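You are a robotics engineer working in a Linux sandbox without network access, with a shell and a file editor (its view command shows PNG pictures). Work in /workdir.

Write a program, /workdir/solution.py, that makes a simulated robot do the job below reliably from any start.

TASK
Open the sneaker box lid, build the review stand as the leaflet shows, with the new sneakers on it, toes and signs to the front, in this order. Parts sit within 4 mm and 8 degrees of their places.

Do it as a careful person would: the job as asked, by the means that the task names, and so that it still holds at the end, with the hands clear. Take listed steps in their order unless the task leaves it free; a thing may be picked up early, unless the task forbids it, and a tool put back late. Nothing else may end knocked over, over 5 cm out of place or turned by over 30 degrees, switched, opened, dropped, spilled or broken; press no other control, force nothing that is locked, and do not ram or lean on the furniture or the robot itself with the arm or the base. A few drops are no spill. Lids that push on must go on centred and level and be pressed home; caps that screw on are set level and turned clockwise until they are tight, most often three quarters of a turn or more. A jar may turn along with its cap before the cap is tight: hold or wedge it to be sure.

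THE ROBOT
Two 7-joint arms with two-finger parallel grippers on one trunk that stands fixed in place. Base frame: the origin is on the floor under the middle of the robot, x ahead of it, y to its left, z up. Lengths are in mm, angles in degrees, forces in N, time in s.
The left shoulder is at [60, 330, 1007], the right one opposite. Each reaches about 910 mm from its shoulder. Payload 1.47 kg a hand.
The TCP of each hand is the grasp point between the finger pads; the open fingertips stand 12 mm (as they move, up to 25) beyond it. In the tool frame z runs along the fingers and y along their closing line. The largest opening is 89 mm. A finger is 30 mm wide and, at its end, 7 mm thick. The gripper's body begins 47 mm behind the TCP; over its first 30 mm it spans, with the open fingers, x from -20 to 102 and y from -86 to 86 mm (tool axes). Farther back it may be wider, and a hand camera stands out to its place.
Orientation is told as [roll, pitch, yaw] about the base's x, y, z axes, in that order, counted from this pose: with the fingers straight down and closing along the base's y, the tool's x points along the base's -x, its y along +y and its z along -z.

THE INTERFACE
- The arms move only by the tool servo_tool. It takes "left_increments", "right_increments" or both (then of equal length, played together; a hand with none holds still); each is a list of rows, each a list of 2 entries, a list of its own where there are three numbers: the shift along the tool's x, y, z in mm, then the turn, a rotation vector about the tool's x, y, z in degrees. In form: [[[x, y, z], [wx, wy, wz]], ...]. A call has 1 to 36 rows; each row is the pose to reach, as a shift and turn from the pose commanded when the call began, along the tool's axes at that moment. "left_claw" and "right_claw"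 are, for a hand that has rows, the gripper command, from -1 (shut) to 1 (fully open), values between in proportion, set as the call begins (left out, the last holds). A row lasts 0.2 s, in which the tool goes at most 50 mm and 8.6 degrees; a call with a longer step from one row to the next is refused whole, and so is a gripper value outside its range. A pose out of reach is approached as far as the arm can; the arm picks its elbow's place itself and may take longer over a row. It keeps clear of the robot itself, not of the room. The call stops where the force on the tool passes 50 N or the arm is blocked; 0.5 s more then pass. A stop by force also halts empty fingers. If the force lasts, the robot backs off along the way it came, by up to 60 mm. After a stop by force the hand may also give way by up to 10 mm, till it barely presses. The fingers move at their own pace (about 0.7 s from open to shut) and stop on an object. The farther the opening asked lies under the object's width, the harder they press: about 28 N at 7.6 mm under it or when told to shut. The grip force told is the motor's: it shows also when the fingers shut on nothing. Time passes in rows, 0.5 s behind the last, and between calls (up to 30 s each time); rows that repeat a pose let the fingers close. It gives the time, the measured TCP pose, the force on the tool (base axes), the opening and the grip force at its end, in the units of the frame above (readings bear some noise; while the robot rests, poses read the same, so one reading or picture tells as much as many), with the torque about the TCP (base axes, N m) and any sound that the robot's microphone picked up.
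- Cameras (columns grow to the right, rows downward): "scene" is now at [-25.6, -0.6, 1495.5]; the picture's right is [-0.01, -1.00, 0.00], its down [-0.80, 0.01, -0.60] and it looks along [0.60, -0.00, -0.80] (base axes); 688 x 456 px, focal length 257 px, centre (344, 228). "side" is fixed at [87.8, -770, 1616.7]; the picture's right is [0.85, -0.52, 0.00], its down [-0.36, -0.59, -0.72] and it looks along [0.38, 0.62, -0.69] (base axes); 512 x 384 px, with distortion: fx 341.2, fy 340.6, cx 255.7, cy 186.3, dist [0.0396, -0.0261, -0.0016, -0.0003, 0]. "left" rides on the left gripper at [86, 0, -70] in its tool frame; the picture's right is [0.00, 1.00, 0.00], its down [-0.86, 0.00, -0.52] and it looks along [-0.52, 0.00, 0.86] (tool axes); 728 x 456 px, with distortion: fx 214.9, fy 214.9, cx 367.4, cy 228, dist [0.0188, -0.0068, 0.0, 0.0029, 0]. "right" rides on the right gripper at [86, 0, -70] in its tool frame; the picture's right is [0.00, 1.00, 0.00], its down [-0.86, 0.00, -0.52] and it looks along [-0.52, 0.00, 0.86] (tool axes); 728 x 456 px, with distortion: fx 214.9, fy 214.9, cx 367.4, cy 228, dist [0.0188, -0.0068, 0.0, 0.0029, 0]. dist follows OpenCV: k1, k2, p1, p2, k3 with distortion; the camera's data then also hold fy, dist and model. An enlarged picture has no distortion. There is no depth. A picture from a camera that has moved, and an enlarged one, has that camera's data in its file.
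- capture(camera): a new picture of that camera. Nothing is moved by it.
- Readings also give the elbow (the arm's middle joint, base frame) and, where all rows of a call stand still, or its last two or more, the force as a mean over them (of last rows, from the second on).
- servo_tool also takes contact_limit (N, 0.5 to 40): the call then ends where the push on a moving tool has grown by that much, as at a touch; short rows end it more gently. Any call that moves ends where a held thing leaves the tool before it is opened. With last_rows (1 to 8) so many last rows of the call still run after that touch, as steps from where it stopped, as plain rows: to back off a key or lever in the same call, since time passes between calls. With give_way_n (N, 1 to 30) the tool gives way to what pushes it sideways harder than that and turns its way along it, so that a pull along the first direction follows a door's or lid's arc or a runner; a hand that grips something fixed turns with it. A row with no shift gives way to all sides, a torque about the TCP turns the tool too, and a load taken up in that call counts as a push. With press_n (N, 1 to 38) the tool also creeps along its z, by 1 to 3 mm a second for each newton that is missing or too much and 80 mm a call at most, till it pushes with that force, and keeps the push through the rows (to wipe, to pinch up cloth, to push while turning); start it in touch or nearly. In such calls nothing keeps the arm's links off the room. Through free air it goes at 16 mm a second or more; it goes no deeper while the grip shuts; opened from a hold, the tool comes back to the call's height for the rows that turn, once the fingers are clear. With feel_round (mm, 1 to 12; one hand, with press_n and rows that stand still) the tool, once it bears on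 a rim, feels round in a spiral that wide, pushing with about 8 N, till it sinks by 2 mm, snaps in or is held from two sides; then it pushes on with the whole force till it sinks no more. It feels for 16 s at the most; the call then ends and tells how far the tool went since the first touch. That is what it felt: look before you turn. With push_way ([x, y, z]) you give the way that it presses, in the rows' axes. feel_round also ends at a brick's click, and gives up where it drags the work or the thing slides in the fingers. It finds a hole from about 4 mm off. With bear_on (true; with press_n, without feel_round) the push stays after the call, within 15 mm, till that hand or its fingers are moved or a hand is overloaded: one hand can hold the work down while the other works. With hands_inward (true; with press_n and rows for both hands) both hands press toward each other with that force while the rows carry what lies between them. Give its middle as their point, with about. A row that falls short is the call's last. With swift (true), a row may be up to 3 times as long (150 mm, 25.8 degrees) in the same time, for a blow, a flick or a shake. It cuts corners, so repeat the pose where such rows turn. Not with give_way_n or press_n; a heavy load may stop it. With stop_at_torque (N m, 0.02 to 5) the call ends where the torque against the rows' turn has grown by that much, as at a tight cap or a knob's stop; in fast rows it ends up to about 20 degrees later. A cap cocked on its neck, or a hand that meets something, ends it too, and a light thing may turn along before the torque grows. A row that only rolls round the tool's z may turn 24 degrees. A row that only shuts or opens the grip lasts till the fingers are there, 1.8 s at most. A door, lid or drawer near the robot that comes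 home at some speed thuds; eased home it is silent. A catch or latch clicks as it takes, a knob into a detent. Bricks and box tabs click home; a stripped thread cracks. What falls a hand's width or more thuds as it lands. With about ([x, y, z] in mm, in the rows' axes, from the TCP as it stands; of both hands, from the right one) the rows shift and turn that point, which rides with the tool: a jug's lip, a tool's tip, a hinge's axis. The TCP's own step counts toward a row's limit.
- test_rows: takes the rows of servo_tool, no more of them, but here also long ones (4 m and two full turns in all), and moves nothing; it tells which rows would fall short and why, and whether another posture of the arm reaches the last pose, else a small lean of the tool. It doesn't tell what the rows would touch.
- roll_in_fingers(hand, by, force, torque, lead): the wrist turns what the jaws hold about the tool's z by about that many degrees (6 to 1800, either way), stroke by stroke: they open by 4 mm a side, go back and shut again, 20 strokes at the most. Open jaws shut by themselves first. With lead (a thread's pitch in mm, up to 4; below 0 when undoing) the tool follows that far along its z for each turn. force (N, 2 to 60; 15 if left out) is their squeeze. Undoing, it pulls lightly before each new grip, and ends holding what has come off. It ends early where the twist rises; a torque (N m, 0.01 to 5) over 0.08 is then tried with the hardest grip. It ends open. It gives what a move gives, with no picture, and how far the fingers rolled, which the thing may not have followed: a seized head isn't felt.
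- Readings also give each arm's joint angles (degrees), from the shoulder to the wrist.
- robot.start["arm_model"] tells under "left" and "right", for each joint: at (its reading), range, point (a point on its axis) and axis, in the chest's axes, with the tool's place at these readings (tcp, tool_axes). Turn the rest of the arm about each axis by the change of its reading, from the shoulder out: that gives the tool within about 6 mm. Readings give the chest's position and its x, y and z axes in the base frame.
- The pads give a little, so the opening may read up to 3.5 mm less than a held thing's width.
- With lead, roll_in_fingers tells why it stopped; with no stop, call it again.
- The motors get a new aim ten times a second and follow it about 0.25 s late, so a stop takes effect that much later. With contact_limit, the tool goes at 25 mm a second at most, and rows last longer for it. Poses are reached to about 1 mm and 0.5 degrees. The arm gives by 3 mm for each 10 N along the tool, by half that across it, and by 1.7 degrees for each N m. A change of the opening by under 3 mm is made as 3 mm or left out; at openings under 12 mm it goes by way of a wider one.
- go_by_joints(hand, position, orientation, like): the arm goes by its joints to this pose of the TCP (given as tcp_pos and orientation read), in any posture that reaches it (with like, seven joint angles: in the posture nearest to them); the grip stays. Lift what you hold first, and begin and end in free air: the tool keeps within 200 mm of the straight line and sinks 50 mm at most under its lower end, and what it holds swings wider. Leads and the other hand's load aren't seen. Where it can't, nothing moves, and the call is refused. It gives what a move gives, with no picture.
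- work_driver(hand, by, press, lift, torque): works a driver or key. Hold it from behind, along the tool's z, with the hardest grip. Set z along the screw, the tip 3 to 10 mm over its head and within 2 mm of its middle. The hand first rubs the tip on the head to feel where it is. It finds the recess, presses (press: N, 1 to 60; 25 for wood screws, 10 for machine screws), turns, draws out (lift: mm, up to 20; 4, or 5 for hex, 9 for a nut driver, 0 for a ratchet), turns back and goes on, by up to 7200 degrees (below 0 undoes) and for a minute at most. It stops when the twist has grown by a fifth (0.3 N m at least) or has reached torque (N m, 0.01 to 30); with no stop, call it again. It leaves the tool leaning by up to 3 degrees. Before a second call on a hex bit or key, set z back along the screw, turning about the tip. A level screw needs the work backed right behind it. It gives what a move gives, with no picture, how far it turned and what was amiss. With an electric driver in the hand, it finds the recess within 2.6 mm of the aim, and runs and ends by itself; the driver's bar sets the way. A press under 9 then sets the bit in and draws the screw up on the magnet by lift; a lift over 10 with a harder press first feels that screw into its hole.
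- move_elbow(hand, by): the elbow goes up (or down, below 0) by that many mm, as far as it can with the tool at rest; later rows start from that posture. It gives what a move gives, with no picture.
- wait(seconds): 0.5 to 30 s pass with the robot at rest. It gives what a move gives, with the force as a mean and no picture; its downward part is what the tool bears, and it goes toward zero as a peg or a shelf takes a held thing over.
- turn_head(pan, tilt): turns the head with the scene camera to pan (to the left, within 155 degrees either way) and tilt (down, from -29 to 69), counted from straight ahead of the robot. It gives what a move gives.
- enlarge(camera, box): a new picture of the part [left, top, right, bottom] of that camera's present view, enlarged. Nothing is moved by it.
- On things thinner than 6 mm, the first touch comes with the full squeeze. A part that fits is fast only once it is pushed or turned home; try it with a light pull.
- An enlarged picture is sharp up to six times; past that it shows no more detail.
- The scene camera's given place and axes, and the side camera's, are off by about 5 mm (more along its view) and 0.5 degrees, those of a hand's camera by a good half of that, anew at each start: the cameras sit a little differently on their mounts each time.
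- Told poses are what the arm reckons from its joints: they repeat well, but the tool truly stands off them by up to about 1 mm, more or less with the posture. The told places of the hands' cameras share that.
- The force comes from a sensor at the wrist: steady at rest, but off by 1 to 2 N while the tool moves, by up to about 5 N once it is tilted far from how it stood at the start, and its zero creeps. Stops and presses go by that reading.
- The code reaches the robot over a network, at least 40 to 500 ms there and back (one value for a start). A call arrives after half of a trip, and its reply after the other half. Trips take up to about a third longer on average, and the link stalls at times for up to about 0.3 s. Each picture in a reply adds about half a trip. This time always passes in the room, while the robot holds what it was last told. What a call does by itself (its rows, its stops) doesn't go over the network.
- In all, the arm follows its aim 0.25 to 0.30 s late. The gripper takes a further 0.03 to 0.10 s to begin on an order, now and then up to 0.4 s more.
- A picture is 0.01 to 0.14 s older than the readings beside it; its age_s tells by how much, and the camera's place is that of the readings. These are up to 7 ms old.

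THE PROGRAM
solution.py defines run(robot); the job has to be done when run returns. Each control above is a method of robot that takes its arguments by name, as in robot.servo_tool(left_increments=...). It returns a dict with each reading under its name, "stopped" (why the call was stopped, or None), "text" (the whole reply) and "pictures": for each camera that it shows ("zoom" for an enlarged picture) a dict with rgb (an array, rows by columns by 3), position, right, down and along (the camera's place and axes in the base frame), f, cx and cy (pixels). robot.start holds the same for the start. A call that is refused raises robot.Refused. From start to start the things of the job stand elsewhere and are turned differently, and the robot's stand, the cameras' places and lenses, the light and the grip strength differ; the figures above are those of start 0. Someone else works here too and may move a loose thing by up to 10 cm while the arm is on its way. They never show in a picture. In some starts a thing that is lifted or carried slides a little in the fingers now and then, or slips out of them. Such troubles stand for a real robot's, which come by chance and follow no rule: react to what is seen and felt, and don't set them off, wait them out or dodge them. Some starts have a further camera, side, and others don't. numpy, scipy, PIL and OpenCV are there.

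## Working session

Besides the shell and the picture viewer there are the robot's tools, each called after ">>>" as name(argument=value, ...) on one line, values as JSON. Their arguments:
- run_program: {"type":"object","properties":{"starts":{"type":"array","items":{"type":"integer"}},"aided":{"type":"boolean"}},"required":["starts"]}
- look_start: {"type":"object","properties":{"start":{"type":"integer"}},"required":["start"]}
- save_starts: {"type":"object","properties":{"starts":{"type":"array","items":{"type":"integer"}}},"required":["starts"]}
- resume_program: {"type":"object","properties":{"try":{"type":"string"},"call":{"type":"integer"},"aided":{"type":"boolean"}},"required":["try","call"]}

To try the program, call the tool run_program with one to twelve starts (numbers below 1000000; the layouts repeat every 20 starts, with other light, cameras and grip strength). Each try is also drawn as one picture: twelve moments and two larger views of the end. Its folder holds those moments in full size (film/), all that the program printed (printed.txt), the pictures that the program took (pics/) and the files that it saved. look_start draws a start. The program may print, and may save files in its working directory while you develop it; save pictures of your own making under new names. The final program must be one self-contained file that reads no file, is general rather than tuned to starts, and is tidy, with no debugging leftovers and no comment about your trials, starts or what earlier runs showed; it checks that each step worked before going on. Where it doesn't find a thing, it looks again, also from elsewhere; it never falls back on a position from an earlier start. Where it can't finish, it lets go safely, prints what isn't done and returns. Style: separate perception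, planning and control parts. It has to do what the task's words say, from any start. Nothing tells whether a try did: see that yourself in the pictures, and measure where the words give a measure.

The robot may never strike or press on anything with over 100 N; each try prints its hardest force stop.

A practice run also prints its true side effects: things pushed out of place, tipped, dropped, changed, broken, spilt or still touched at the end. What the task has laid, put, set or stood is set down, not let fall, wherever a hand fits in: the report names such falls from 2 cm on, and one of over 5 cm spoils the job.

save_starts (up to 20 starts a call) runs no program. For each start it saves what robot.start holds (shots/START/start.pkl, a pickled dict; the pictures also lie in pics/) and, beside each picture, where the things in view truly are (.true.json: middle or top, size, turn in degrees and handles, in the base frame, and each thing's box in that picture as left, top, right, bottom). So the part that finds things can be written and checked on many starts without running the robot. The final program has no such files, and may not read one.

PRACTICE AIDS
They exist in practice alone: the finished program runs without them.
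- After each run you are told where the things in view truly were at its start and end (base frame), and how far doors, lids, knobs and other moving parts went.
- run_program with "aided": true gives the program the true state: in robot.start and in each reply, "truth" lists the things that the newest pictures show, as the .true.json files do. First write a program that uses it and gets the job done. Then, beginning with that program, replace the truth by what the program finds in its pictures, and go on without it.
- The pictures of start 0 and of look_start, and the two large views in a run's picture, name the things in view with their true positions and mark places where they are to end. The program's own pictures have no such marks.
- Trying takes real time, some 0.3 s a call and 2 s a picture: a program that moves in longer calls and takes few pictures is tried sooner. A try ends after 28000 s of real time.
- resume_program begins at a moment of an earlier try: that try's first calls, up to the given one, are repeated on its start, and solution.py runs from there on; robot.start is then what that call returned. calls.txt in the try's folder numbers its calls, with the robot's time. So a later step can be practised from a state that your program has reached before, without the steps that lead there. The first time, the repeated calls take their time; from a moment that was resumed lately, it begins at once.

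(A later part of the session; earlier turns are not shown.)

```bash
cd /workdir && cat src/f_planning.py
```

```text
# ======================================================================================
# Planning: reach, clearance, grasps and routes
# ======================================================================================

SIDES = ("right", "left")
DOWN = np.diag([1.0, -1.0, -1.0])


def hand_axes(yaw, tilt=0.0):
    """The camera's side points toward yaw, and the fingers lean that way by tilt."""
    return rz(yaw) @ ry(-tilt) @ DOWN


class Arm:
    """The kinematics of one arm, for many poses at once."""

    RADIUS, WRIST = 54, 247

    def __init__(self, model, chest):
        self.zero, self.limits = np.array(model["at"]), np.array(model["range"])
        self.points = apply(chest, model["point"])
        self.axes = unit(np.array(model["axis"]) @ chest[:3, :3].T)
        self.tool = chest @ pose(model["tcp"], np.transpose(model["tool_axes"]))
        self.shoulder = self.points[0]

    def chain(self, joints):
        """The joints' points and axes and the tool's pose."""
        angles = np.radians(joints - self.zero)[:, :, None, None]
        frames = np.tile(np.eye(4), (len(joints), 1, 1))
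        points, axes = [], []
        for k, (point, axis) in enumerate(zip(self.points, self.axes)):
            points.append(frames[:, :3, :3] @ point + frames[:, :3, 3])
            axes.append(frames[:, :3, :3] @ axis)
            cross = np.cross(np.eye(3), axis)
            rotation = np.eye(3) + np.sin(angles[:, k]) * cross + (1 - np.cos(angles[:, k])) * (cross @ cross)
            frames[:, :3, 3] += (frames[:, :3, :3] @ (point - rotation @ point)[..., None])[..., 0]
            frames[:, :3, :3] = frames[:, :3, :3] @ rotation
        return np.stack(points, 1), np.stack(axes, 1), frames @ self.tool

    def shape(self, joints):
        """Blocks around the limbs."""
        points, cube = self.chain(joints[None])[0][0, [0, 2, 3, 5, 6]], grid(*[(-self.RADIUS, self.RADIUS)] * 3)
        return Shape([Solid(np.vstack([start + cube, end + cube])) for start, end in zip(points, points[1:])], lines=[])

    def bearing(self, position):
        offset = position - self.shoulder
        return np.degrees(np.arctan2(offset[..., 1], offset[..., 0]))

    def solve(self, tools):
        """Joint angles with the elbow up, and the strain of each posture (infinite where out of reach)."""
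        tools = np.asarray(tools)
        joints = np.tile([0.0, 15, 0, 90, 0, 60, 0], (len(tools), 1))
        joints[:, 0] = self.bearing(tools[:, :3, 3] - self.WRIST * tools[:, :3, 2]) * self.axes[0, 2]
        _, axes, reached = self.chain(joints)
        rest = reached[:, :3, :3].transpose(0, 2, 1) @ tools[:, :3, :3]
        roll = np.arctan2(rest[:, 1, 0] - rest[:, 0, 1], rest[:, 0, 0] + rest[:, 1, 1])
        joints[:, 6] = np.degrees(roll) * np.sum(axes[:, 6] * reached[:, :3, 2], axis=1)
        for _ in range(24):
            points, axes, reached = self.chain(joints)
            twist = Rotation.from_matrix(tools[:, :3, :3] @ reached[:, :3, :3].transpose(0, 2, 1)).as_rotvec()
            error = np.c_[(tools[:, :3, 3] - reached[:, :3, 3]) / 300, twist]
            slopes = np.concatenate([np.cross(axes, reached[:, None, :3, 3] - points) / 300, axes], 2)
            wish = -np.radians(joints) * [0, 0, 0.5, 0, 0.08, 0, 0]
            error_left = error - (wish[:, None] @ slopes)[:, 0]
            matrix = slopes.transpose(0, 2, 1) @ slopes + 0.001 * np.eye(6)
            step = wish + (slopes @ np.linalg.solve(matrix, error_left[..., None]))[..., 0]
            joints += np.degrees(step / np.maximum(np.abs(step).max(1, keepdims=True) / 0.35, 1))
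            joints[:, 3] = np.maximum(joints[:, 3], 30)
        joints[:, 6] = wrap(joints[:, 6])
        room = np.minimum(joints - self.limits[:, 0], self.limits[:, 1] - joints).min(1)
        strain = (np.maximum(65 - joints[:, 3], 0) * 0.8 + np.maximum(45 - room, 0) * 0.6
                  + np.maximum(25 - joints[:, 5], 0) * 0.4 + np.maximum(np.abs(joints[:, 4]) - 60, 0) * 0.8)
        fine = (np.abs(error).max(1) < 0.006) & (room > 14) & (joints[:, 3] > 38) & (np.abs(joints[:, 4]) < 105)
        return joints, np.where(fine, strain, np.inf)

    def strain_among(self, tools, things):
        """As solve, but a posture whose forearm comes near a thing counts as out of reach."""
        joints, strain = self.solve(tools)
        points = self.chain(joints)[0]
        forearm = np.stack([points[:, 5] + share * (points[:, 3] - points[:, 5]) for share in (0, 0.2, 0.4)], 1)
        room = distances(forearm.reshape(-1, 3), things, self.RADIUS + 20).reshape(-1, 3).min(1) - self.RADIUS
        return joints, np.where(room > 6, strain + 20 - room, np.inf)

    def can_run(self, path, things):
        """Whether the joints get through the poses without a jump; the poses at both ends are taken on trust."""
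        joints, strain = self.strain_among(path, things)
        return np.all(strain[1:-1] < np.inf) and np.abs(np.diff(joints[strain < np.inf], axis=0)).max(initial=0) < 45


class Grasp:
    """The tool's pose in a part's frame, with the part's width and the opening to come and go with."""

    def __init__(self, tool, width, dislike=0.0, play=18, hollow=False):
        self.tool, self.width, self.dislike, self.hollow = tool, width, dislike, hollow
        self.opening = min(round(width) + play, 88)

    def at(self, tool):
        """The same grasp, with the tool elsewhere on the part."""
        return Grasp(tool, self.width, self.dislike, self.opening - round(self.width), self.hollow)

    def backed_off(self, tool, distance):
        """The tool's pose after it has gone this far up, or out of the hollow, square to the line along which it shuts."""
        up = tool[:3, :3] @ self.tool[2, :3] if self.hollow else EZ
        return shifted(tool, distance * unit(up - (up @ tool[:3, 1]) * tool[:3, 1]))

    def hover(self, thing, tool):
        """The tool's pose above the part, with the fingertips higher than it."""
        return self.backed_off(tool, max(60, thing.corners[:, 2].max() - tool[2, 3] + 50))

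    def points(self, tools):
        """Points on the open hand in these poses, and on the shut hand in the first."""
        return np.vstack([swept(hand_points(self.opening), tools), apply(tools[0], hand_points(round(self.width)))])

    def path(self):
        """The tool's poses, in the part's frame, on its straight way to the part in the other hand."""
        return [self.backed_off(self.tool, back) if self.hollow else self.tool @ pose(-back * EZ) for back in (0, 25, 50, 80)]


@functools.cache
def grasps_of(kind):
    """All grasps of a kind of part, with shallower ones for when it lies on its side."""
    grasps, lying = [], [rest @ twin for rest in kind.rests[1:] for twin in kind.twins]
    lying = [rest for k, rest in enumerate(lying) if not any(np.allclose(rest[2], other[2]) for other in lying[:k])]
    for grip in kind.grips:
        hollow, first = grip.way_in is not None, -EZ if grip.axis[2] < 0.9 else EX
        for angle, side, depth in itertools.product([grip.way_in] if hollow else range(0, 360, 15), (1, -1), grip.depths):
            approach = turn(angle * grip.axis) @ unit(first - (first @ grip.axis) * grip.axis)
            axes = np.c_[np.cross(side * grip.axis, approach), side * grip.axis, approach]
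            tool = pose(grip.point - (fingertip(grip.width) - depth) * approach, axes)
            grasp = Grasp(tool, grip.width, grip.dislike + 0.6 * (max(grip.depths) - depth), hollow=hollow)
            points = apply(tool, hand_points(grasp.opening))
            if hollow or kind.shape.distance(points).min() > 3:
                grasps.append(grasp)
                for rest in lying if depth == min(grip.depths) and not hollow else ():
                    lift = 1 - apply(rest @ tool, hand_points(round(grip.width)))[:, 2].min()
                    shallow = shifted(tool, lift * rest[2, :3])
                    area = 4 * len(pinched(kind, shallow, grip.width)) if lift > 0 and approach @ rest[2, :3] < -0.6 else 0
                    if area > 40:
                        grasps.append(Grasp(shallow, grip.width, grip.dislike + 1500 / area, play=10))
    return grasps


@functools.cache
def room_between(first, second):
    """How far two hands that hold one part stay apart, coming and going."""
    return min(hand_shape(round(gap)).distance(apply(inverse(one.tool), other.points(other.path))).min()
               for one, other in ((first, second), (second, first)) for gap in (one.width, one.opening))


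# A hand takes a thing with a grasp to a place; there the other hand may take it over for its own move.
Move = collections.namedtuple("Move", "cost thing side grasp place onward", defaults=[None, None])


def cheapest(moves):
    return min(filter(None, moves), key=lambda move: move.cost, default=None)


class Planner:
    """Chooses grasps, places, viewpoints and routes among the things that the world holds."""

    STEEPEST, MARGINS, EASY = 76, (2.5, 0.5, -2.0), 90

    def __init__(self, arms, world):
        self.arms, self.world, self.dice = arms, world, np.random.default_rng(0)
        self.banned, self.margin, self.working = [], self.MARGINS[0], None

    def reach_costs(self, side, tools, things):
        """The cost of working at each pose and a little above it."""
        tools, arm = np.array(tools).reshape(-1, 4, 4), self.arms[side]
        tilts = np.degrees(np.arccos(np.clip(-tools[:, 2, 2], -1, 1)))
        wrists = tools[:, :3, 3] - arm.WRIST * tools[:, :3, 2]
        chosen = np.flatnonzero((tilts < self.STEEPEST) & (np.linalg.norm(wrists - arm.shoulder, axis=1) < 725))
        costs = np.full(len(tools), np.inf)
        if len(chosen):
            above = tools[chosen] + pose(55 * EZ) - np.eye(4)
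            strain = arm.strain_among(np.vstack([tools[chosen], above]), things)[1]
            costs[chosen] = strain.reshape(2, -1).max(0) + 0.25 * tilts[chosen]
        return costs

    def crowding(self, grasp, thing, things):
        """The cost of the hand's nearness to things as it comes down on a part, shuts and opens."""
        points = grasp.points([grasp.backed_off(thing.frame @ grasp.tool, z) for z in (0, 20, 45)])
        room = clearance(points, things, 10)
        if room < self.margin or not grasp.hollow and clearance(points[:-len(points) // 4], [thing], 1) < 0:
            return np.inf
        return 0.4 * (10 - room) ** 2

    def is_banned(self, side, tool):
        """Whether a pick much like this one has gone wrong."""
        return any(side == other and np.all(np.array(apart(tool, failed)) < (20, 12)) for other, failed in self.banned)

    def picks(self, thing, things):
        """The ways to take a part as it stands, as moves without a place."""
        crowding, moves = functools.cache(lambda grasp: self.crowding(grasp, thing, things)), []
        for side in SIDES:
            grasps = [grasp for grasp in grasps_of(thing.kind) if not self.is_banned(side, thing.frame @ grasp.tool)]
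            costs = self.reach_costs(side, [thing.frame @ grasp.tool for grasp in grasps], things) + 6 * (side != self.working)
            moves += [Move(cost + grasp.dislike + crowding(grasp), thing, side, grasp)
                      for cost, grasp in zip(costs, grasps) if cost < np.inf and crowding(grasp) < np.inf]
        return moves

    def transfer(self, picks, places, things):
        """The best move that begins with one of the picks and ends at one of the places."""
        options = []
        for side in SIDES:
            moves = [pick._replace(place=place @ twin) for pick in picks if pick.side == side
                     for place in places for twin in pick.thing.kind.twins]
            costs = self.reach_costs(side, [move.place @ move.grasp.tool for move in moves], things)
            options += [move._replace(cost=move.cost + cost) for move, cost in zip(moves, costs) if cost < np.inf]
        best, least = None, np.inf
        for move in sorted(options, key=lambda option: option.cost):
            if move.cost < least:
                cost = move.cost + self.crowding(move.grasp, Thing(move.thing.kind, move.place), things)
                if cost < least:
                    best, least = move._replace(cost=cost), cost
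        return best

    def stages(self, kind, things):
        """Free places where a part can wait: for each roomy spot and each way of resting, its poses there."""
        mat, base = (self.world.of(floor)[0].frame for floor in (MAT, BASE))
        standing = [thing for thing in things if thing.kind not in (TABLE, MAT, BASE)]
        parts = [thing for thing in standing if thing.kind is not RACK]
        yield [home for home in self.world.homes(kind) if clearance(apply(home, kind.skin), parts) > 8]
        spots = np.vstack([apply(mat, grid(range(-130, 131, 20), range(-590, 200, 20), [0])), apply(base, [(32, 0, 0)])])
        spots = self.world.floor(spots[:, :2])
        to_rims = np.linalg.norm(spots[:, None, :2] - apply(base, BASE.shape.points)[:, :2], axis=2).min(1)
        merits = (np.minimum(distances(spots + 15 * EZ, standing, 90), to_rims + 15)
                  - 0.08 * np.abs(np.linalg.norm(spots - self.arms["right"].shoulder, axis=1) - 560))
        for _ in range(5):
            spot = spots[merits.argmax()]
            merits[np.linalg.norm(spots - spot, axis=1) < 70] = -np.inf
            for rest in kind.steady:
                frames = [pose(spot, rz(angle)) @ rest for angle in range(0, 360, 30)]
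                yield [frame for frame in frames
                       if self.world.bears(kind, frame) and clearance(apply(frame, kind.skin), standing) > 10]

    def set_aside(self, picks, things):
        """A move to any place where the part can wait."""
        stages = self.stages(picks[0].thing.kind, things) if picks else []
        return next(filter(None, (self.transfer(picks, frames, things) for frames in stages)), None)

    def regrasp(self, picks, place, things):
        """A move to a stage from which another grasp gets the part to the place."""
        for frames in self.stages(picks[0].thing.kind, things) if picks else []:
            firsts = sorted(filter(None, (self.transfer(picks, [frame], things) for frame in frames)), key=lambda move: move.cost)
            seconds = (self.transfer(self.picks(Thing(move.thing.kind, move.place), things), [place], things) for move in firsts)
            pairs = (first._replace(cost=first.cost + second.cost) for first, second in zip(firsts, seconds) if second)
            best = cheapest(itertools.islice(pairs, 4))
            if best:
                return best
        return None

    def meeting(self, first, second, things):
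        """The move that holds the part out, low over the table, where the other hand takes it for the second move."""
        grasps = {move.side: move.grasp for move in (first, second)}
        across = Rotation.align_vectors([EY], [grasps["right"].tool[:3, 2] - grasps["left"].tool[:3, 2]])[0].as_matrix()
        board = self.world.of(MAT)[0].frame[:3, 3]
        options = grid(board[0] + np.array([-90, -40]), (-80, 0, 80), (900, 950, 1000, 1050), (-20, 0, 20), range(0, 360, 30))
        frames = np.array([pose(option[:3], rz(option[3]) @ ry(option[4]) @ across) @ pose(-first.grasp.tool[:3, 3]) for option in options])
        costs = 0.15 * (options[:, 2] - 900) + 0.1 * (board[0] - options[:, 0]) + 4 * max(10 - room_between(first.grasp, second.grasp), 0)
        for side, grasp in grasps.items():
            tools = frames @ grasp.tool
            costs[tools[:, 2, 2] > 0.1] = np.inf
            for tool in (grasp.tool, grasp.path[-1]):
                chosen = np.flatnonzero(costs < np.inf)
                costs[chosen] += 0.5 * self.arms[side].strain_among(frames[chosen] @ tool, things)[1] if len(chosen) else 0
        points = np.vstack([grasp.points(grasp.path[::3]) for grasp in grasps.values()] + [first.thing.kind.skin])
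        return next((first._replace(cost=first.cost + second.cost + costs[k], place=frames[k], onward=second) for k in np.argsort(costs)
                     if costs[k] < np.inf and clearance(apply(frames[k], points), things, 31) > 30), None)

    def handover(self, picks, place, things):
        """A move that brings the part to the other hand, which gets it to the place."""
        kind = picks[0].thing.kind if picks else None
        seconds = [move._replace(thing=picks[0].thing, place=place @ twin) for twin in (kind.twins if picks else [])
                   for move in self.picks(Thing(kind, place @ twin), things) if move.grasp.dislike < 10]
        pairs = sorted(((first, second) for first in picks for second in seconds if first.side != second.side
                        and first.grasp.tool[:3, 2] @ second.grasp.tool[:3, 2] < 0.5), key=lambda pair: pair[0].cost + pair[1].cost)
        roomy = (pair for pair in pairs[:600] if room_between(pair[0].grasp, pair[1].grasp) > 3)
        return cheapest(self.meeting(*pair, things) for pair in itertools.islice(roomy, 10))

    def unblock(self, thing, loose):
        """A move that takes a neighbour out of the hand's way to the part."""
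        neighbours = [other for other in loose if other is not thing]
        options = []
        for pick in self.picks(thing, self.world.others(*loose)):
            blockers = [other for other in neighbours if self.crowding(pick.grasp, thing, [other]) == np.inf]
            options.append((pick.cost + 30 * len(blockers), pick, blockers))
        for _, pick, blockers in sorted((option for option in options if option[2]), key=lambda option: option[0])[:6]:
            room = Thing(Kind("room for the hand", hand_shape(pick.grasp.opening)), thing.frame @ pick.grasp.tool)
            moves = [self.set_aside(self.picks(other, self.world.others(other)), self.world.others(other) + [room])
                     for other in blockers]
            if any(moves):
                return cheapest(moves)
        return None

    def next_move(self, choices, place, loose):
        """The first move toward getting one of the parts to the place, and whether it gets it there."""
        kind = choices[0].kind
        in_the_way = [thing for thing in loose if clearance(apply(place, kind.skin), [thing]) < 2]
        for self.margin in self.MARGINS:
            starts = [(self.picks(thing, self.world.others(thing)), self.world.others(thing)) for thing in in_the_way[:1] or choices]
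            if in_the_way and in_the_way[0].kind is not kind:
                move, final = self.set_aside(*starts[0]), []
            else:
                final = [self.transfer(picks, [place], things) for picks, things in starts]
                if not any(move and move.cost < self.EASY for move in final):
                    final += [self.handover(picks, place, things) for picks, things in starts]
                move = cheapest(final) or cheapest(self.regrasp(picks, place, things) for picks, things in starts)
            move = move or cheapest(self.unblock(thing, loose) for thing in in_the_way[:1] or choices)
            if move:
                return move, any(move is one for one in final)
        return None, False

    def lid_stroke(self, box):
        """The side, and the poses in which one finger hooks under the lid's rim and leads it over the hinge."""
        def tool(angle, out, up, along_hinge, slant):
            axes = rx(55 - 0.8 * max(0, angle - 40)) @ DOWN @ ry(slant)
            tip = HINGE + along_hinge * EX + rx(-angle) @ [0, -out, up]
            return box.frame @ pose(tip - axes @ [-14 * np.sign(slant), LID_GAP / 2, fingertip(LID_GAP)], axes)

        stations = [(0, 250, -46), (0, 213.5, -46), (0, 215, 9)] + [(angle, 208, -46) for angle in range(15, 161, 5)]
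        options = []
        for side, along_hinge, slant in itertools.product(SIDES, (-40, -70, -100), (0, 12, 24)):
            path = [tool(*station, along_hinge, slant) for station in stations]
            strain = self.arms[side].strain_among(path + [raised(path[0], 80)], self.world.others(box))[1].max()
            room = clearance(swept(hand_points(LID_GAP), path[:3]), self.world.others(box), 10)
            options.append((strain + 0.6 * slant - 0.1 * along_hinge + 5 * (10 - room), side, path))
        return min(options, key=lambda option: option[0])[1:]

    def base_way(self, base):
        """Poses through which the base comes to face the front within easy reach; none if it stands so."""
        board, things = self.world.of(MAT)[0].frame, [thing for thing in self.world.others(base, *base.riders) if thing.kind not in (TABLE, MAT)]
        farthest, askew = max(565, board[0, 3] - 45), wrap(heading(base.frame) - heading(board))
        if abs(askew) < 10 and base.frame[0, 3] < farthest + 12:
            return []
        outline, options = along(rounded(130, 120, 12, 12), 15)[0], []
        turns = [angle for angle in (-askew, 360 * np.sign(askew) - askew) if abs(angle) < 200]
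        for spot, angle in itertools.product(grid(board[0, 3] + np.arange(-50, 41, 10), base.frame[1, 3] + np.arange(-70, 71, 10)), turns):
            there = pose((*spot, base.frame[2, 3]), base.frame[:3, :3])
            spins = [turned(there, rz(part), there[:3, 3]) for part in np.linspace(0, angle, int(abs(angle) / 10) + 2)]
            corners = [base.frame] + spins + [shifted(spins[-1], min(farthest - spot[0], 0) * EX)]
            room = clearance(swept(outline, corners), things, 16)
            length = np.linalg.norm(spot - base.frame[:2, 3]) + max(spot[0] - farthest, 0)
            options.append((0.1 * length + 0.02 * abs(angle) + 0.2 * (16 - room) ** 2, corners))
        return evenly(min(options, key=lambda option: option[0])[1], 4, 2)

    def base_stroke(self, base, handle, way):
        """The pick of the handle, a part in the base, that leads the base farthest, and how many poses it gets through."""
        things, seat, options = self.world.others(handle, base), inverse(base.frame) @ handle.frame, []
        stations, self.margin = list(range(0, len(way) - 1, 5)) + [len(way) - 1], self.MARGINS[1]
        for pick in self.picks(handle, self.world.others(handle)):
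            if pick.grasp.width < 10 and pick.grasp.dislike < 5:
                tools = [way[k] @ seat @ pick.grasp.tool for k in stations]
                joints, strain = self.arms[pick.side].strain_among(tools, things)
                fine = ((strain < 30) & (np.abs(np.diff(joints[:, 6], prepend=joints[0, 6])) < 60)
                        & [clearance(apply(tool, hand_points(pick.grasp.opening)), things) > 2 for tool in tools])
                count = np.cumprod(fine).sum()
                if count > 1:
                    options.append((0.3 * (pick.cost + strain[:count].max()) - stations[count - 1], pick, stations[count - 1] + 1))
        return min(options, key=lambda option: option[0], default=(0, None, 0))[1:]

    def viewpoint(self, side, target, distance, twist, tilt, points):
        """A free pose, near the wished twist and tilt, from which the hand's camera looks at the target."""
        arm, options = self.arms[side], grid((distance, distance + 50, distance + 100), range(-90, 91, 15), range(0, 56, 5))
        axes = [hand_axes(arm.bearing(target), option[2]) @ rz(option[1]) for option in options]
        tools = [pose(target - one @ (CAMERA + option[0] * SIGHT), one) for option, one in zip(options, axes)]
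        costs = arm.strain_among(tools, self.world.things)[1] + np.abs(options - (distance, twist, tilt)) @ (0.15, 0.3, 0.5)
        return next((tools[k] for k in np.argsort(costs) if costs[k] < np.inf
                     and clearance(apply(tools[k], points), self.world.things, 31) > 30), None)

    def leg(self, side, start, goal, step):
        """Poses on a straight line; the hand rolls the way that its last joint can follow."""
        ends, arm = [], self.arms[side]
        for frame in (start, goal):
            axes = frame[:3, :3] @ DOWN
            yaw = np.degrees(np.arctan2(axes[1, 0] - axes[0, 1], axes[0, 0] + axes[1, 1]))
            bearing = arm.bearing(frame[:3, 3] - arm.WRIST * frame[:3, 2])
            ends.append(np.r_[frame[:3, 3], bearing + wrap(yaw - bearing), turn_vector(rz(-yaw) @ axes)])
        change = ends[1] - ends[0]
        if apart(start, goal)[1] < 20:
            change[3] = wrap(change[3])
        count = int(max(np.linalg.norm(change[:3]) / step, np.linalg.norm(change[3:]) / 7.5)) + 1
        values = ends[0] + np.outer(np.arange(1, count + 1) / count, change)
        return [pose(value[:3], rz(value[3]) @ turn(value[4:]) @ DOWN) for value in values]

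    def route(self, side, start, goal, points):
        """Poses from start to goal that keep the points, given in the tool's frame, clear of all things.

        The hand goes up, across and down where that is free, and else by a detour.
        """
        things, arm = self.world.things, self.arms[side]
        tight = min(clearance(apply(frame, points), things, 18) for frame in (start, goal)) - 2
        needed = tight if np.all(np.array(apart(start, goal)) < 12) else 16
        inward = unit((arm.shoulder - (start[:3, 3] + goal[:3, 3]) / 2) * [1, 1, 0])
        rises = range(-30 * int(abs(start[2, 3] - goal[2, 3]) / 30), 241, 30)
        for rise, pull in sorted(itertools.product(rises, (0, 90)), key=lambda pair: abs(pair[0]) + 1.5 * pair[1]):
            level = max(start[2, 3], goal[2, 3]) + rise
            first, last = (raised(frame, max(level - frame[2, 3], 0)) for frame in (start, goal))
            across = self.leg(side, first, last, 40)
            bulge = pull * np.sin(np.pi * np.arange(1, len(across) + 1) / len(across))
            across = [shifted(frame, amount * inward) for frame, amount in zip(across, bulge)]
            path = evenly([start, first] + across + [goal], 40)
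            if (arm.can_run(path, things) and clearance(swept(points, path), things, 18) > tight
                    and clearance(swept(points, evenly([first] + across, 20)), things, 18) > needed):
                return path
        return self.detour(side, start, goal, points)

    def way_points(self, side, start, goal):
        """Poses within reach: both ends, the columns above them, and random ones about the line between them."""
        arm, line = self.arms[side], [start] * 8 + self.leg(side, start, goal, 20) + [goal] * 8
        frames = [raised(end, height) for end in (start, goal) for height in range(20, 221, 20)]
        for k in self.dice.integers(len(line), size=700):
            frame = shifted(line[k], self.dice.choice((40, 110)) * (self.dice.normal(size=3) + EZ))
            outward = rz(arm.bearing(frame[:3, 3])) @ -EY * self.dice.choice((0, 0, 12, 25))
            frames.append(turned(frame, turn(outward), frame[:3, 3]))
        strain = arm.strain_among(frames, self.world.things)[1]
        return [start, goal] + [frame for frame, value in zip(frames, strain) if value < 45]

    def detour(self, side, start, goal, points):
        """The shortest free way through a net of way points; its legs are tested only as they come into question."""
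        things, arm = self.world.things, self.arms[side]
        frames = np.array(self.way_points(side, start, goal))
        rooms = np.array([clearance(apply(frame, points), things, 20) for frame in frames])
        over_end = np.any([np.all(frames[:, :2, 3] == end[:2, 3], axis=1) for end in (start, goal)], axis=0)
        frames, rooms = frames[over_end | (rooms > 14)], rooms[over_end | (rooms > 14)]
        marks = (frames[:, :3, 3:] + 150 * frames[:, :3, :3]).reshape(-1, 9)
        lengths = np.linalg.norm(marks[:, None] - marks, axis=2) / 3 ** 0.5
        costs = np.where(lengths < 170, lengths * (1 + 0.06 * (20 - np.minimum(rooms[:, None], rooms))) + 20, np.inf)

        @functools.cache
        def free_leg(first, second):
            leg = self.leg(side, frames[first], frames[second], 16)
            needed = min(rooms[first], rooms[second], 14) - 2
            if arm.can_run([frames[first]] + leg, things) and clearance(swept(points, leg), things, 14) > needed:
                return leg + leg[-1:]
            costs[first, second] = costs[second, first] = np.inf
            return None

        for _ in range(300):
            onward, chain = dijkstra(costs, indices=1, return_predecessors=True)[1], [0]
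            while chain[-1] > 1 or len(chain) == 1:
                chain.append(onward[chain[-1]])
            if chain[-1] != 1:
                break
            legs = [free_leg(*pair) for pair in zip(chain, chain[1:])]
            if all(legs):
                return sum(legs, [])
        return None
```

```bash
cd /workdir && cat src/g_control.py src/e_eyes.py
```

```text
# ======================================================================================
# Control: the hands
# ======================================================================================

TOOL_AT_ZERO = np.diag([-1.0, 1.0, -1.0])


class Trouble(Exception):
    """A step did not go as it should."""


class Hopeless(Exception):
    """Trying again won't help."""


class Link:
    """The robot, with its newest readings."""

    def __init__(self, robot):
        self.robot, self.readings = robot, dict(robot.start)

    def call(self, name, **arguments):
        try:
            reply = getattr(self.robot, name)(**arguments)
        except self.robot.Refused as refusal:
            raise Trouble(f"the robot refused: {refusal}") from refusal
        self.readings.update({key: value for key, value in reply.items() if key != "pictures"})
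        return reply


class Hand:
    """One arm with its gripper. The load is the part that it holds, the hold that part's pose in the tool's frame."""

    def __init__(self, link, side):
        self.link, self.side = link, side
        chest = pose(link.readings["chest position"], np.transpose(link.readings["chest axes"]))
        self.arm = Arm(link.readings["arm_model"][side], chest)
        self.home = pose((400, np.copysign(400, self.arm.shoulder[1]), 1120), hand_axes(0))
        self.load = self.hold = self.grasp = None
        self.has_missed = False

    def reading(self, name):
        return np.array(self.link.readings[f"{self.side}_{name}"], float)

    @property
    def frame(self):
        axes = Rotation.from_euler("xyz", self.reading("orientation"), degrees=True).as_matrix()
        return pose(self.reading("tcp_pos"), axes @ TOOL_AT_ZERO)

    @property
    def gap(self):
        return float(np.clip(self.reading("finger_gap"), 0, FULL_GAP))

    def points(self, gap=None):
        """Points on the hand, as it is and at another opening, and on its load, which may slide down a little."""
        points = [hand_points(one) for one in {round(self.gap), round(self.gap if gap is None else gap)}]
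        if self.load:
            points += [apply(self.hold, self.load.kind.skin) - slide * self.frame[2, :3] for slide in (0, 10)]
        return np.vstack(points)

    def grips(self, width):
        return max(width - 4.5, 1.2) < self.gap < width + 4

    def rows(self, path):
        back, rows, last = inverse(self.frame), [], np.zeros(3)
        for frame in path:
            twist = turn_vector(back @ frame)
            last = min(twist, twist - 360 * unit(twist), key=lambda option: np.linalg.norm(option - last))
            rows.append([(back @ frame)[:3, 3].tolist(), last.tolist()])
        return {f"{self.side}_increments": rows}

    def play(self, path, gap=None, **options):
        """Runs through the poses; tells why the arm stopped, if it did."""
        if gap is not None:
            options[f"{self.side}_claw"] = float(np.clip(2 * gap / FULL_GAP - 1, -1, 1))
        while path:
            path = evenly([self.frame, path[0]], 49, 8.4) + path[1:]
            stopped = self.link.call("servo_tool", **self.rows(path[:36]), **options)["stopped"]
            if self.load and not self.grips(self.grasp.width):
                raise Trouble(f"the {self.load.kind.name} slipped out")
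            if stopped:
                return stopped
            path = path[36:]
        return None

    def slide(self, goal, step=30.0, **options):
        return self.play(evenly([self.frame, goal], step) + [goal], **options)

    def travel(self, path, gap=None):
        """Runs through free air and settles on the last pose."""
        stopped = self.play(path + path[-1:], gap)
        if not stopped and np.any(np.array(apart(self.frame, path[-1])) > (0.8, 0.5)):
            stopped = self.slide(path[-1])
        if stopped or np.any(np.array(apart(self.frame, path[-1])) > (4, 3)):
            raise Trouble(f"the {self.side} hand did not arrive: {stopped or 'out of reach'}")

    def can_follow(self, path):
        sparse = path[:-1][::len(path) // 35 + 1] + path[-1:]
        return not self.link.call("test_rows", **self.rows(sparse)).get(f"{self.side} hand would fall short")

    def unwind(self):
        """Goes home by the joints, into the plain posture there, if the robot finds a way."""
        joints = self.arm.solve([self.home])[0][0]
        if np.abs(joints - self.reading("joint angles")).max() > 20:
            orientation = Rotation.from_matrix(self.home[:3, :3] @ TOOL_AT_ZERO).as_euler("xyz", degrees=True)
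            with contextlib.suppress(Trouble):
                self.link.call("go_by_joints", hand=self.side, position=self.home[:3, 3].tolist(),
                               orientation=orientation.tolist(), like=joints.tolist())

    def set_gap(self, gap):
        self.play([self.frame], gap)

    def pinch(self, near, tool, width):
        """Comes by way of a near pose with open fingers, and shuts them on a part."""
        self.travel(evenly([self.frame, near], 20))
        self.slide(tool, 5, contact_limit=5)
        if apart(self.frame, tool)[0] > 2.5:
            raise Trouble("the fingers met something on their way")
        self.set_gap(0)
        if not self.grips(width):
            raise Trouble(f"the fingers shut to {self.gap:.0f} mm instead of {width:.0f}")

    def take_on(self, thing, grasp):
        self.load, self.hold, self.grasp, self.has_missed = thing, inverse(grasp.tool), grasp, False

    def lift(self):
        start, free, high = (raised(self.frame, height) for height in (0, 24, 45))
        self.travel(evenly([start, free], 4) + evenly([free, high], 10))

    def height_over(self, goal):
        return self.frame[2, 3] - goal[2, 3]

    def sink(self, goal):
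        """Goes level to above the goal, and straight down until the load bears on something."""
        self.travel(evenly([self.frame, raised(goal, self.height_over(goal))], 8))
        self.push(goal)

    def push(self, goal):
        last = np.inf
        while 2.5 < self.height_over(goal) < last - 0.7:
            last = self.height_over(goal)
            self.slide(raised(self.frame, -14 - last), 2.5, contact_limit=6)

    def sound(self, goal, depth):
        """Touches down beside a hole to learn how low the load hangs; gives the goal as that corrects it."""
        beside = shifted(goal, 10 * unit(goal[:3, 1] * [1, 1, 0]) + depth * EZ)
        height = max(self.height_over(beside), 20)
        self.travel(evenly([self.frame, raised(self.frame, height - self.height_over(beside)), raised(beside, height)], 8))
        touched = self.slide(raised(beside, -45), 2.5, contact_limit=5)
        lower = self.height_over(beside) if touched else 0
        self.hold = inverse(self.frame) @ raised(self.frame @ self.hold, -lower)
        self.slide(raised(self.frame, 10), 5)
        return raised(goal, lower)

    def let_down(self, goal, depth):
        """Lowers the load until it stands, in a hole of this depth; tells whether it does, and else lifts it again."""
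        has_slid = apart(self.hold, inverse(self.grasp.tool))[0] > 5
        if depth and (self.has_missed or has_slid or self.load.kind in BARS):
            goal = self.sound(goal, depth)
        self.sink(goal)
        if depth and self.height_over(goal) > max(depth - 6, 7):
            self.play([self.frame] * 12, press_n=8, push_way=(-self.frame[2, :3]).tolist(), feel_round=5)
            self.push(goal)
        stands = self.height_over(goal) < (20 if self.has_missed and not depth else 7)
        if not stands:
            self.has_missed = True
            self.slide(raised(self.frame, depth + 20), 8)
        return stands

    def let_go(self):
        """Opens the fingers; gives back the part, in the pose that it had in them."""
        thing, self.load = self.load, None
        thing.frame = self.frame @ self.hold
        self.set_gap(self.grasp.opening)
        return thing


class Body:
    """Both arms: one works while the other waits at its side."""

    def __init__(self, hands, planner):
        self.hands, self.planner = hands, planner

    def park(self, side):
        hand = self.hands[side]
        path = self.planner.route(side, hand.frame, hand.home, hand.points())
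        if path and hand.can_follow(path):
            hand.travel(path)
        else:
            hand.slide(raised(hand.frame, max(1080 - hand.frame[2, 3], 0)))
        hand.unwind()
        self.planner.working = None

    @contextlib.contextmanager
    def beside(self, hand):
        """Leaves a laden arm where it is, as a thing to keep clear of, while the other one moves."""
        members = [(hand_shape(round(hand.gap)), hand.frame), (hand.load.kind.shape, hand.frame @ hand.hold),
                   (hand.arm.shape(hand.reading("joint angles")), np.eye(4))]
        standing, self.planner.working = [self.planner.world.add(Kind("arm", shape), frame) for shape, frame in members], None
        try:
            yield
        finally:
            self.planner.world.things, self.planner.working = self.planner.world.others(*standing), hand.side

    def withdraw(self, hand, path, holder):
        """Takes an open hand along a path away from the part that the holder has, and parks it."""
        with self.beside(holder):
            hand.play(evenly([hand.frame] + path, 10))
            self.park(hand.side)

    def pass_on(self, giver, taker, grasp):
        """The taker comes for the part that the giver holds out; the hand that ends up empty withdraws."""
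        part = giver.frame @ giver.hold
        coming, going = ([part @ tool for tool in one.path] for one in (grasp, giver.grasp.at(inverse(giver.hold))))
        with self.beside(giver):
            self.go(taker.side, coming[-1], grasp.opening, coming[-2::-1])
        try:
            taker.pinch(coming[2], coming[0], grasp.width)
        except Trouble:
            taker.set_gap(grasp.opening)
            self.withdraw(taker, coming[2:], giver)
            raise
        taker.take_on(giver.let_go(), grasp)
        self.withdraw(giver, going, taker)

    def go(self, side, goal, gap=None, onward=()):
        """Takes a hand to a pose, in a posture from which it can go on through the onward poses."""
        hand = self.hands[side]
        if self.planner.working not in (None, side):
            self.park(self.planner.working)
        for _ in range(2):
            path = self.planner.route(side, hand.frame, goal, hand.points(gap))
            if path and hand.can_follow(path + list(onward)):
                self.planner.working = side
                hand.travel(path, gap)
                return hand
            self.park(side)
        raise Trouble(f"the {side} hand finds no way")


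class Eyes:
    """Takes enlarged pictures, and knows the cameras' mounts and what the robot hides from them."""

    def __init__(self, link, hands):
        self.link, self.hands, self.mounts = link, hands, {}
        self.plain = {name: View(link.robot.start["pictures"][name], name, {}) for name in ("scene", *hands)}
        self.riding = {side: inverse(hand.frame) @ self.plain[side].told for side, hand in hands.items()}

    def face(self, target):
        offset = target - self.plain["scene"].eye
        pan, tilt = np.degrees([np.arctan2(offset[1], offset[0]), np.arctan2(-offset[2], np.hypot(*offset[:2]))])
        self.link.call("turn_head", pan=float(pan), tilt=float(min(tilt, 68)))
        self.plain["scene"] = View(self.link.call("capture", camera="scene")["pictures"]["scene"], "scene", {})

    def look(self, camera, target, half):
        """A view of what lies within half a span of the target."""
        plain = self.plain[camera]
        if camera in self.hands:
            plain.told = self.hands[camera].frame @ self.riding[camera]
        reach = plain.size / 2 * np.clip(2 * half * plain.scale(target) / plain.size[1], 1 / 6, 1)
        centre = np.clip(plain.project(target), reach, plain.size - reach)
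        reply = self.link.call("enlarge", camera=camera, box=np.r_[centre - reach, centre + reach].round().astype(int).tolist())
        view = View(reply["pictures"]["zoom"], camera, self.mounts)
        for side, hand in self.hands.items():
            gripper = hand_shape(round(hand.gap))
            view.own += ([(Shape(gripper.solids[:5], lines=[]), hand.frame)] if side == camera else
                         [(gripper, hand.frame), (hand.arm.shape(hand.reading("joint angles")), np.eye(4))])
            if hand.load:
                view.own.append((hand.load.kind.shape, hand.frame @ hand.hold))
        return view
```

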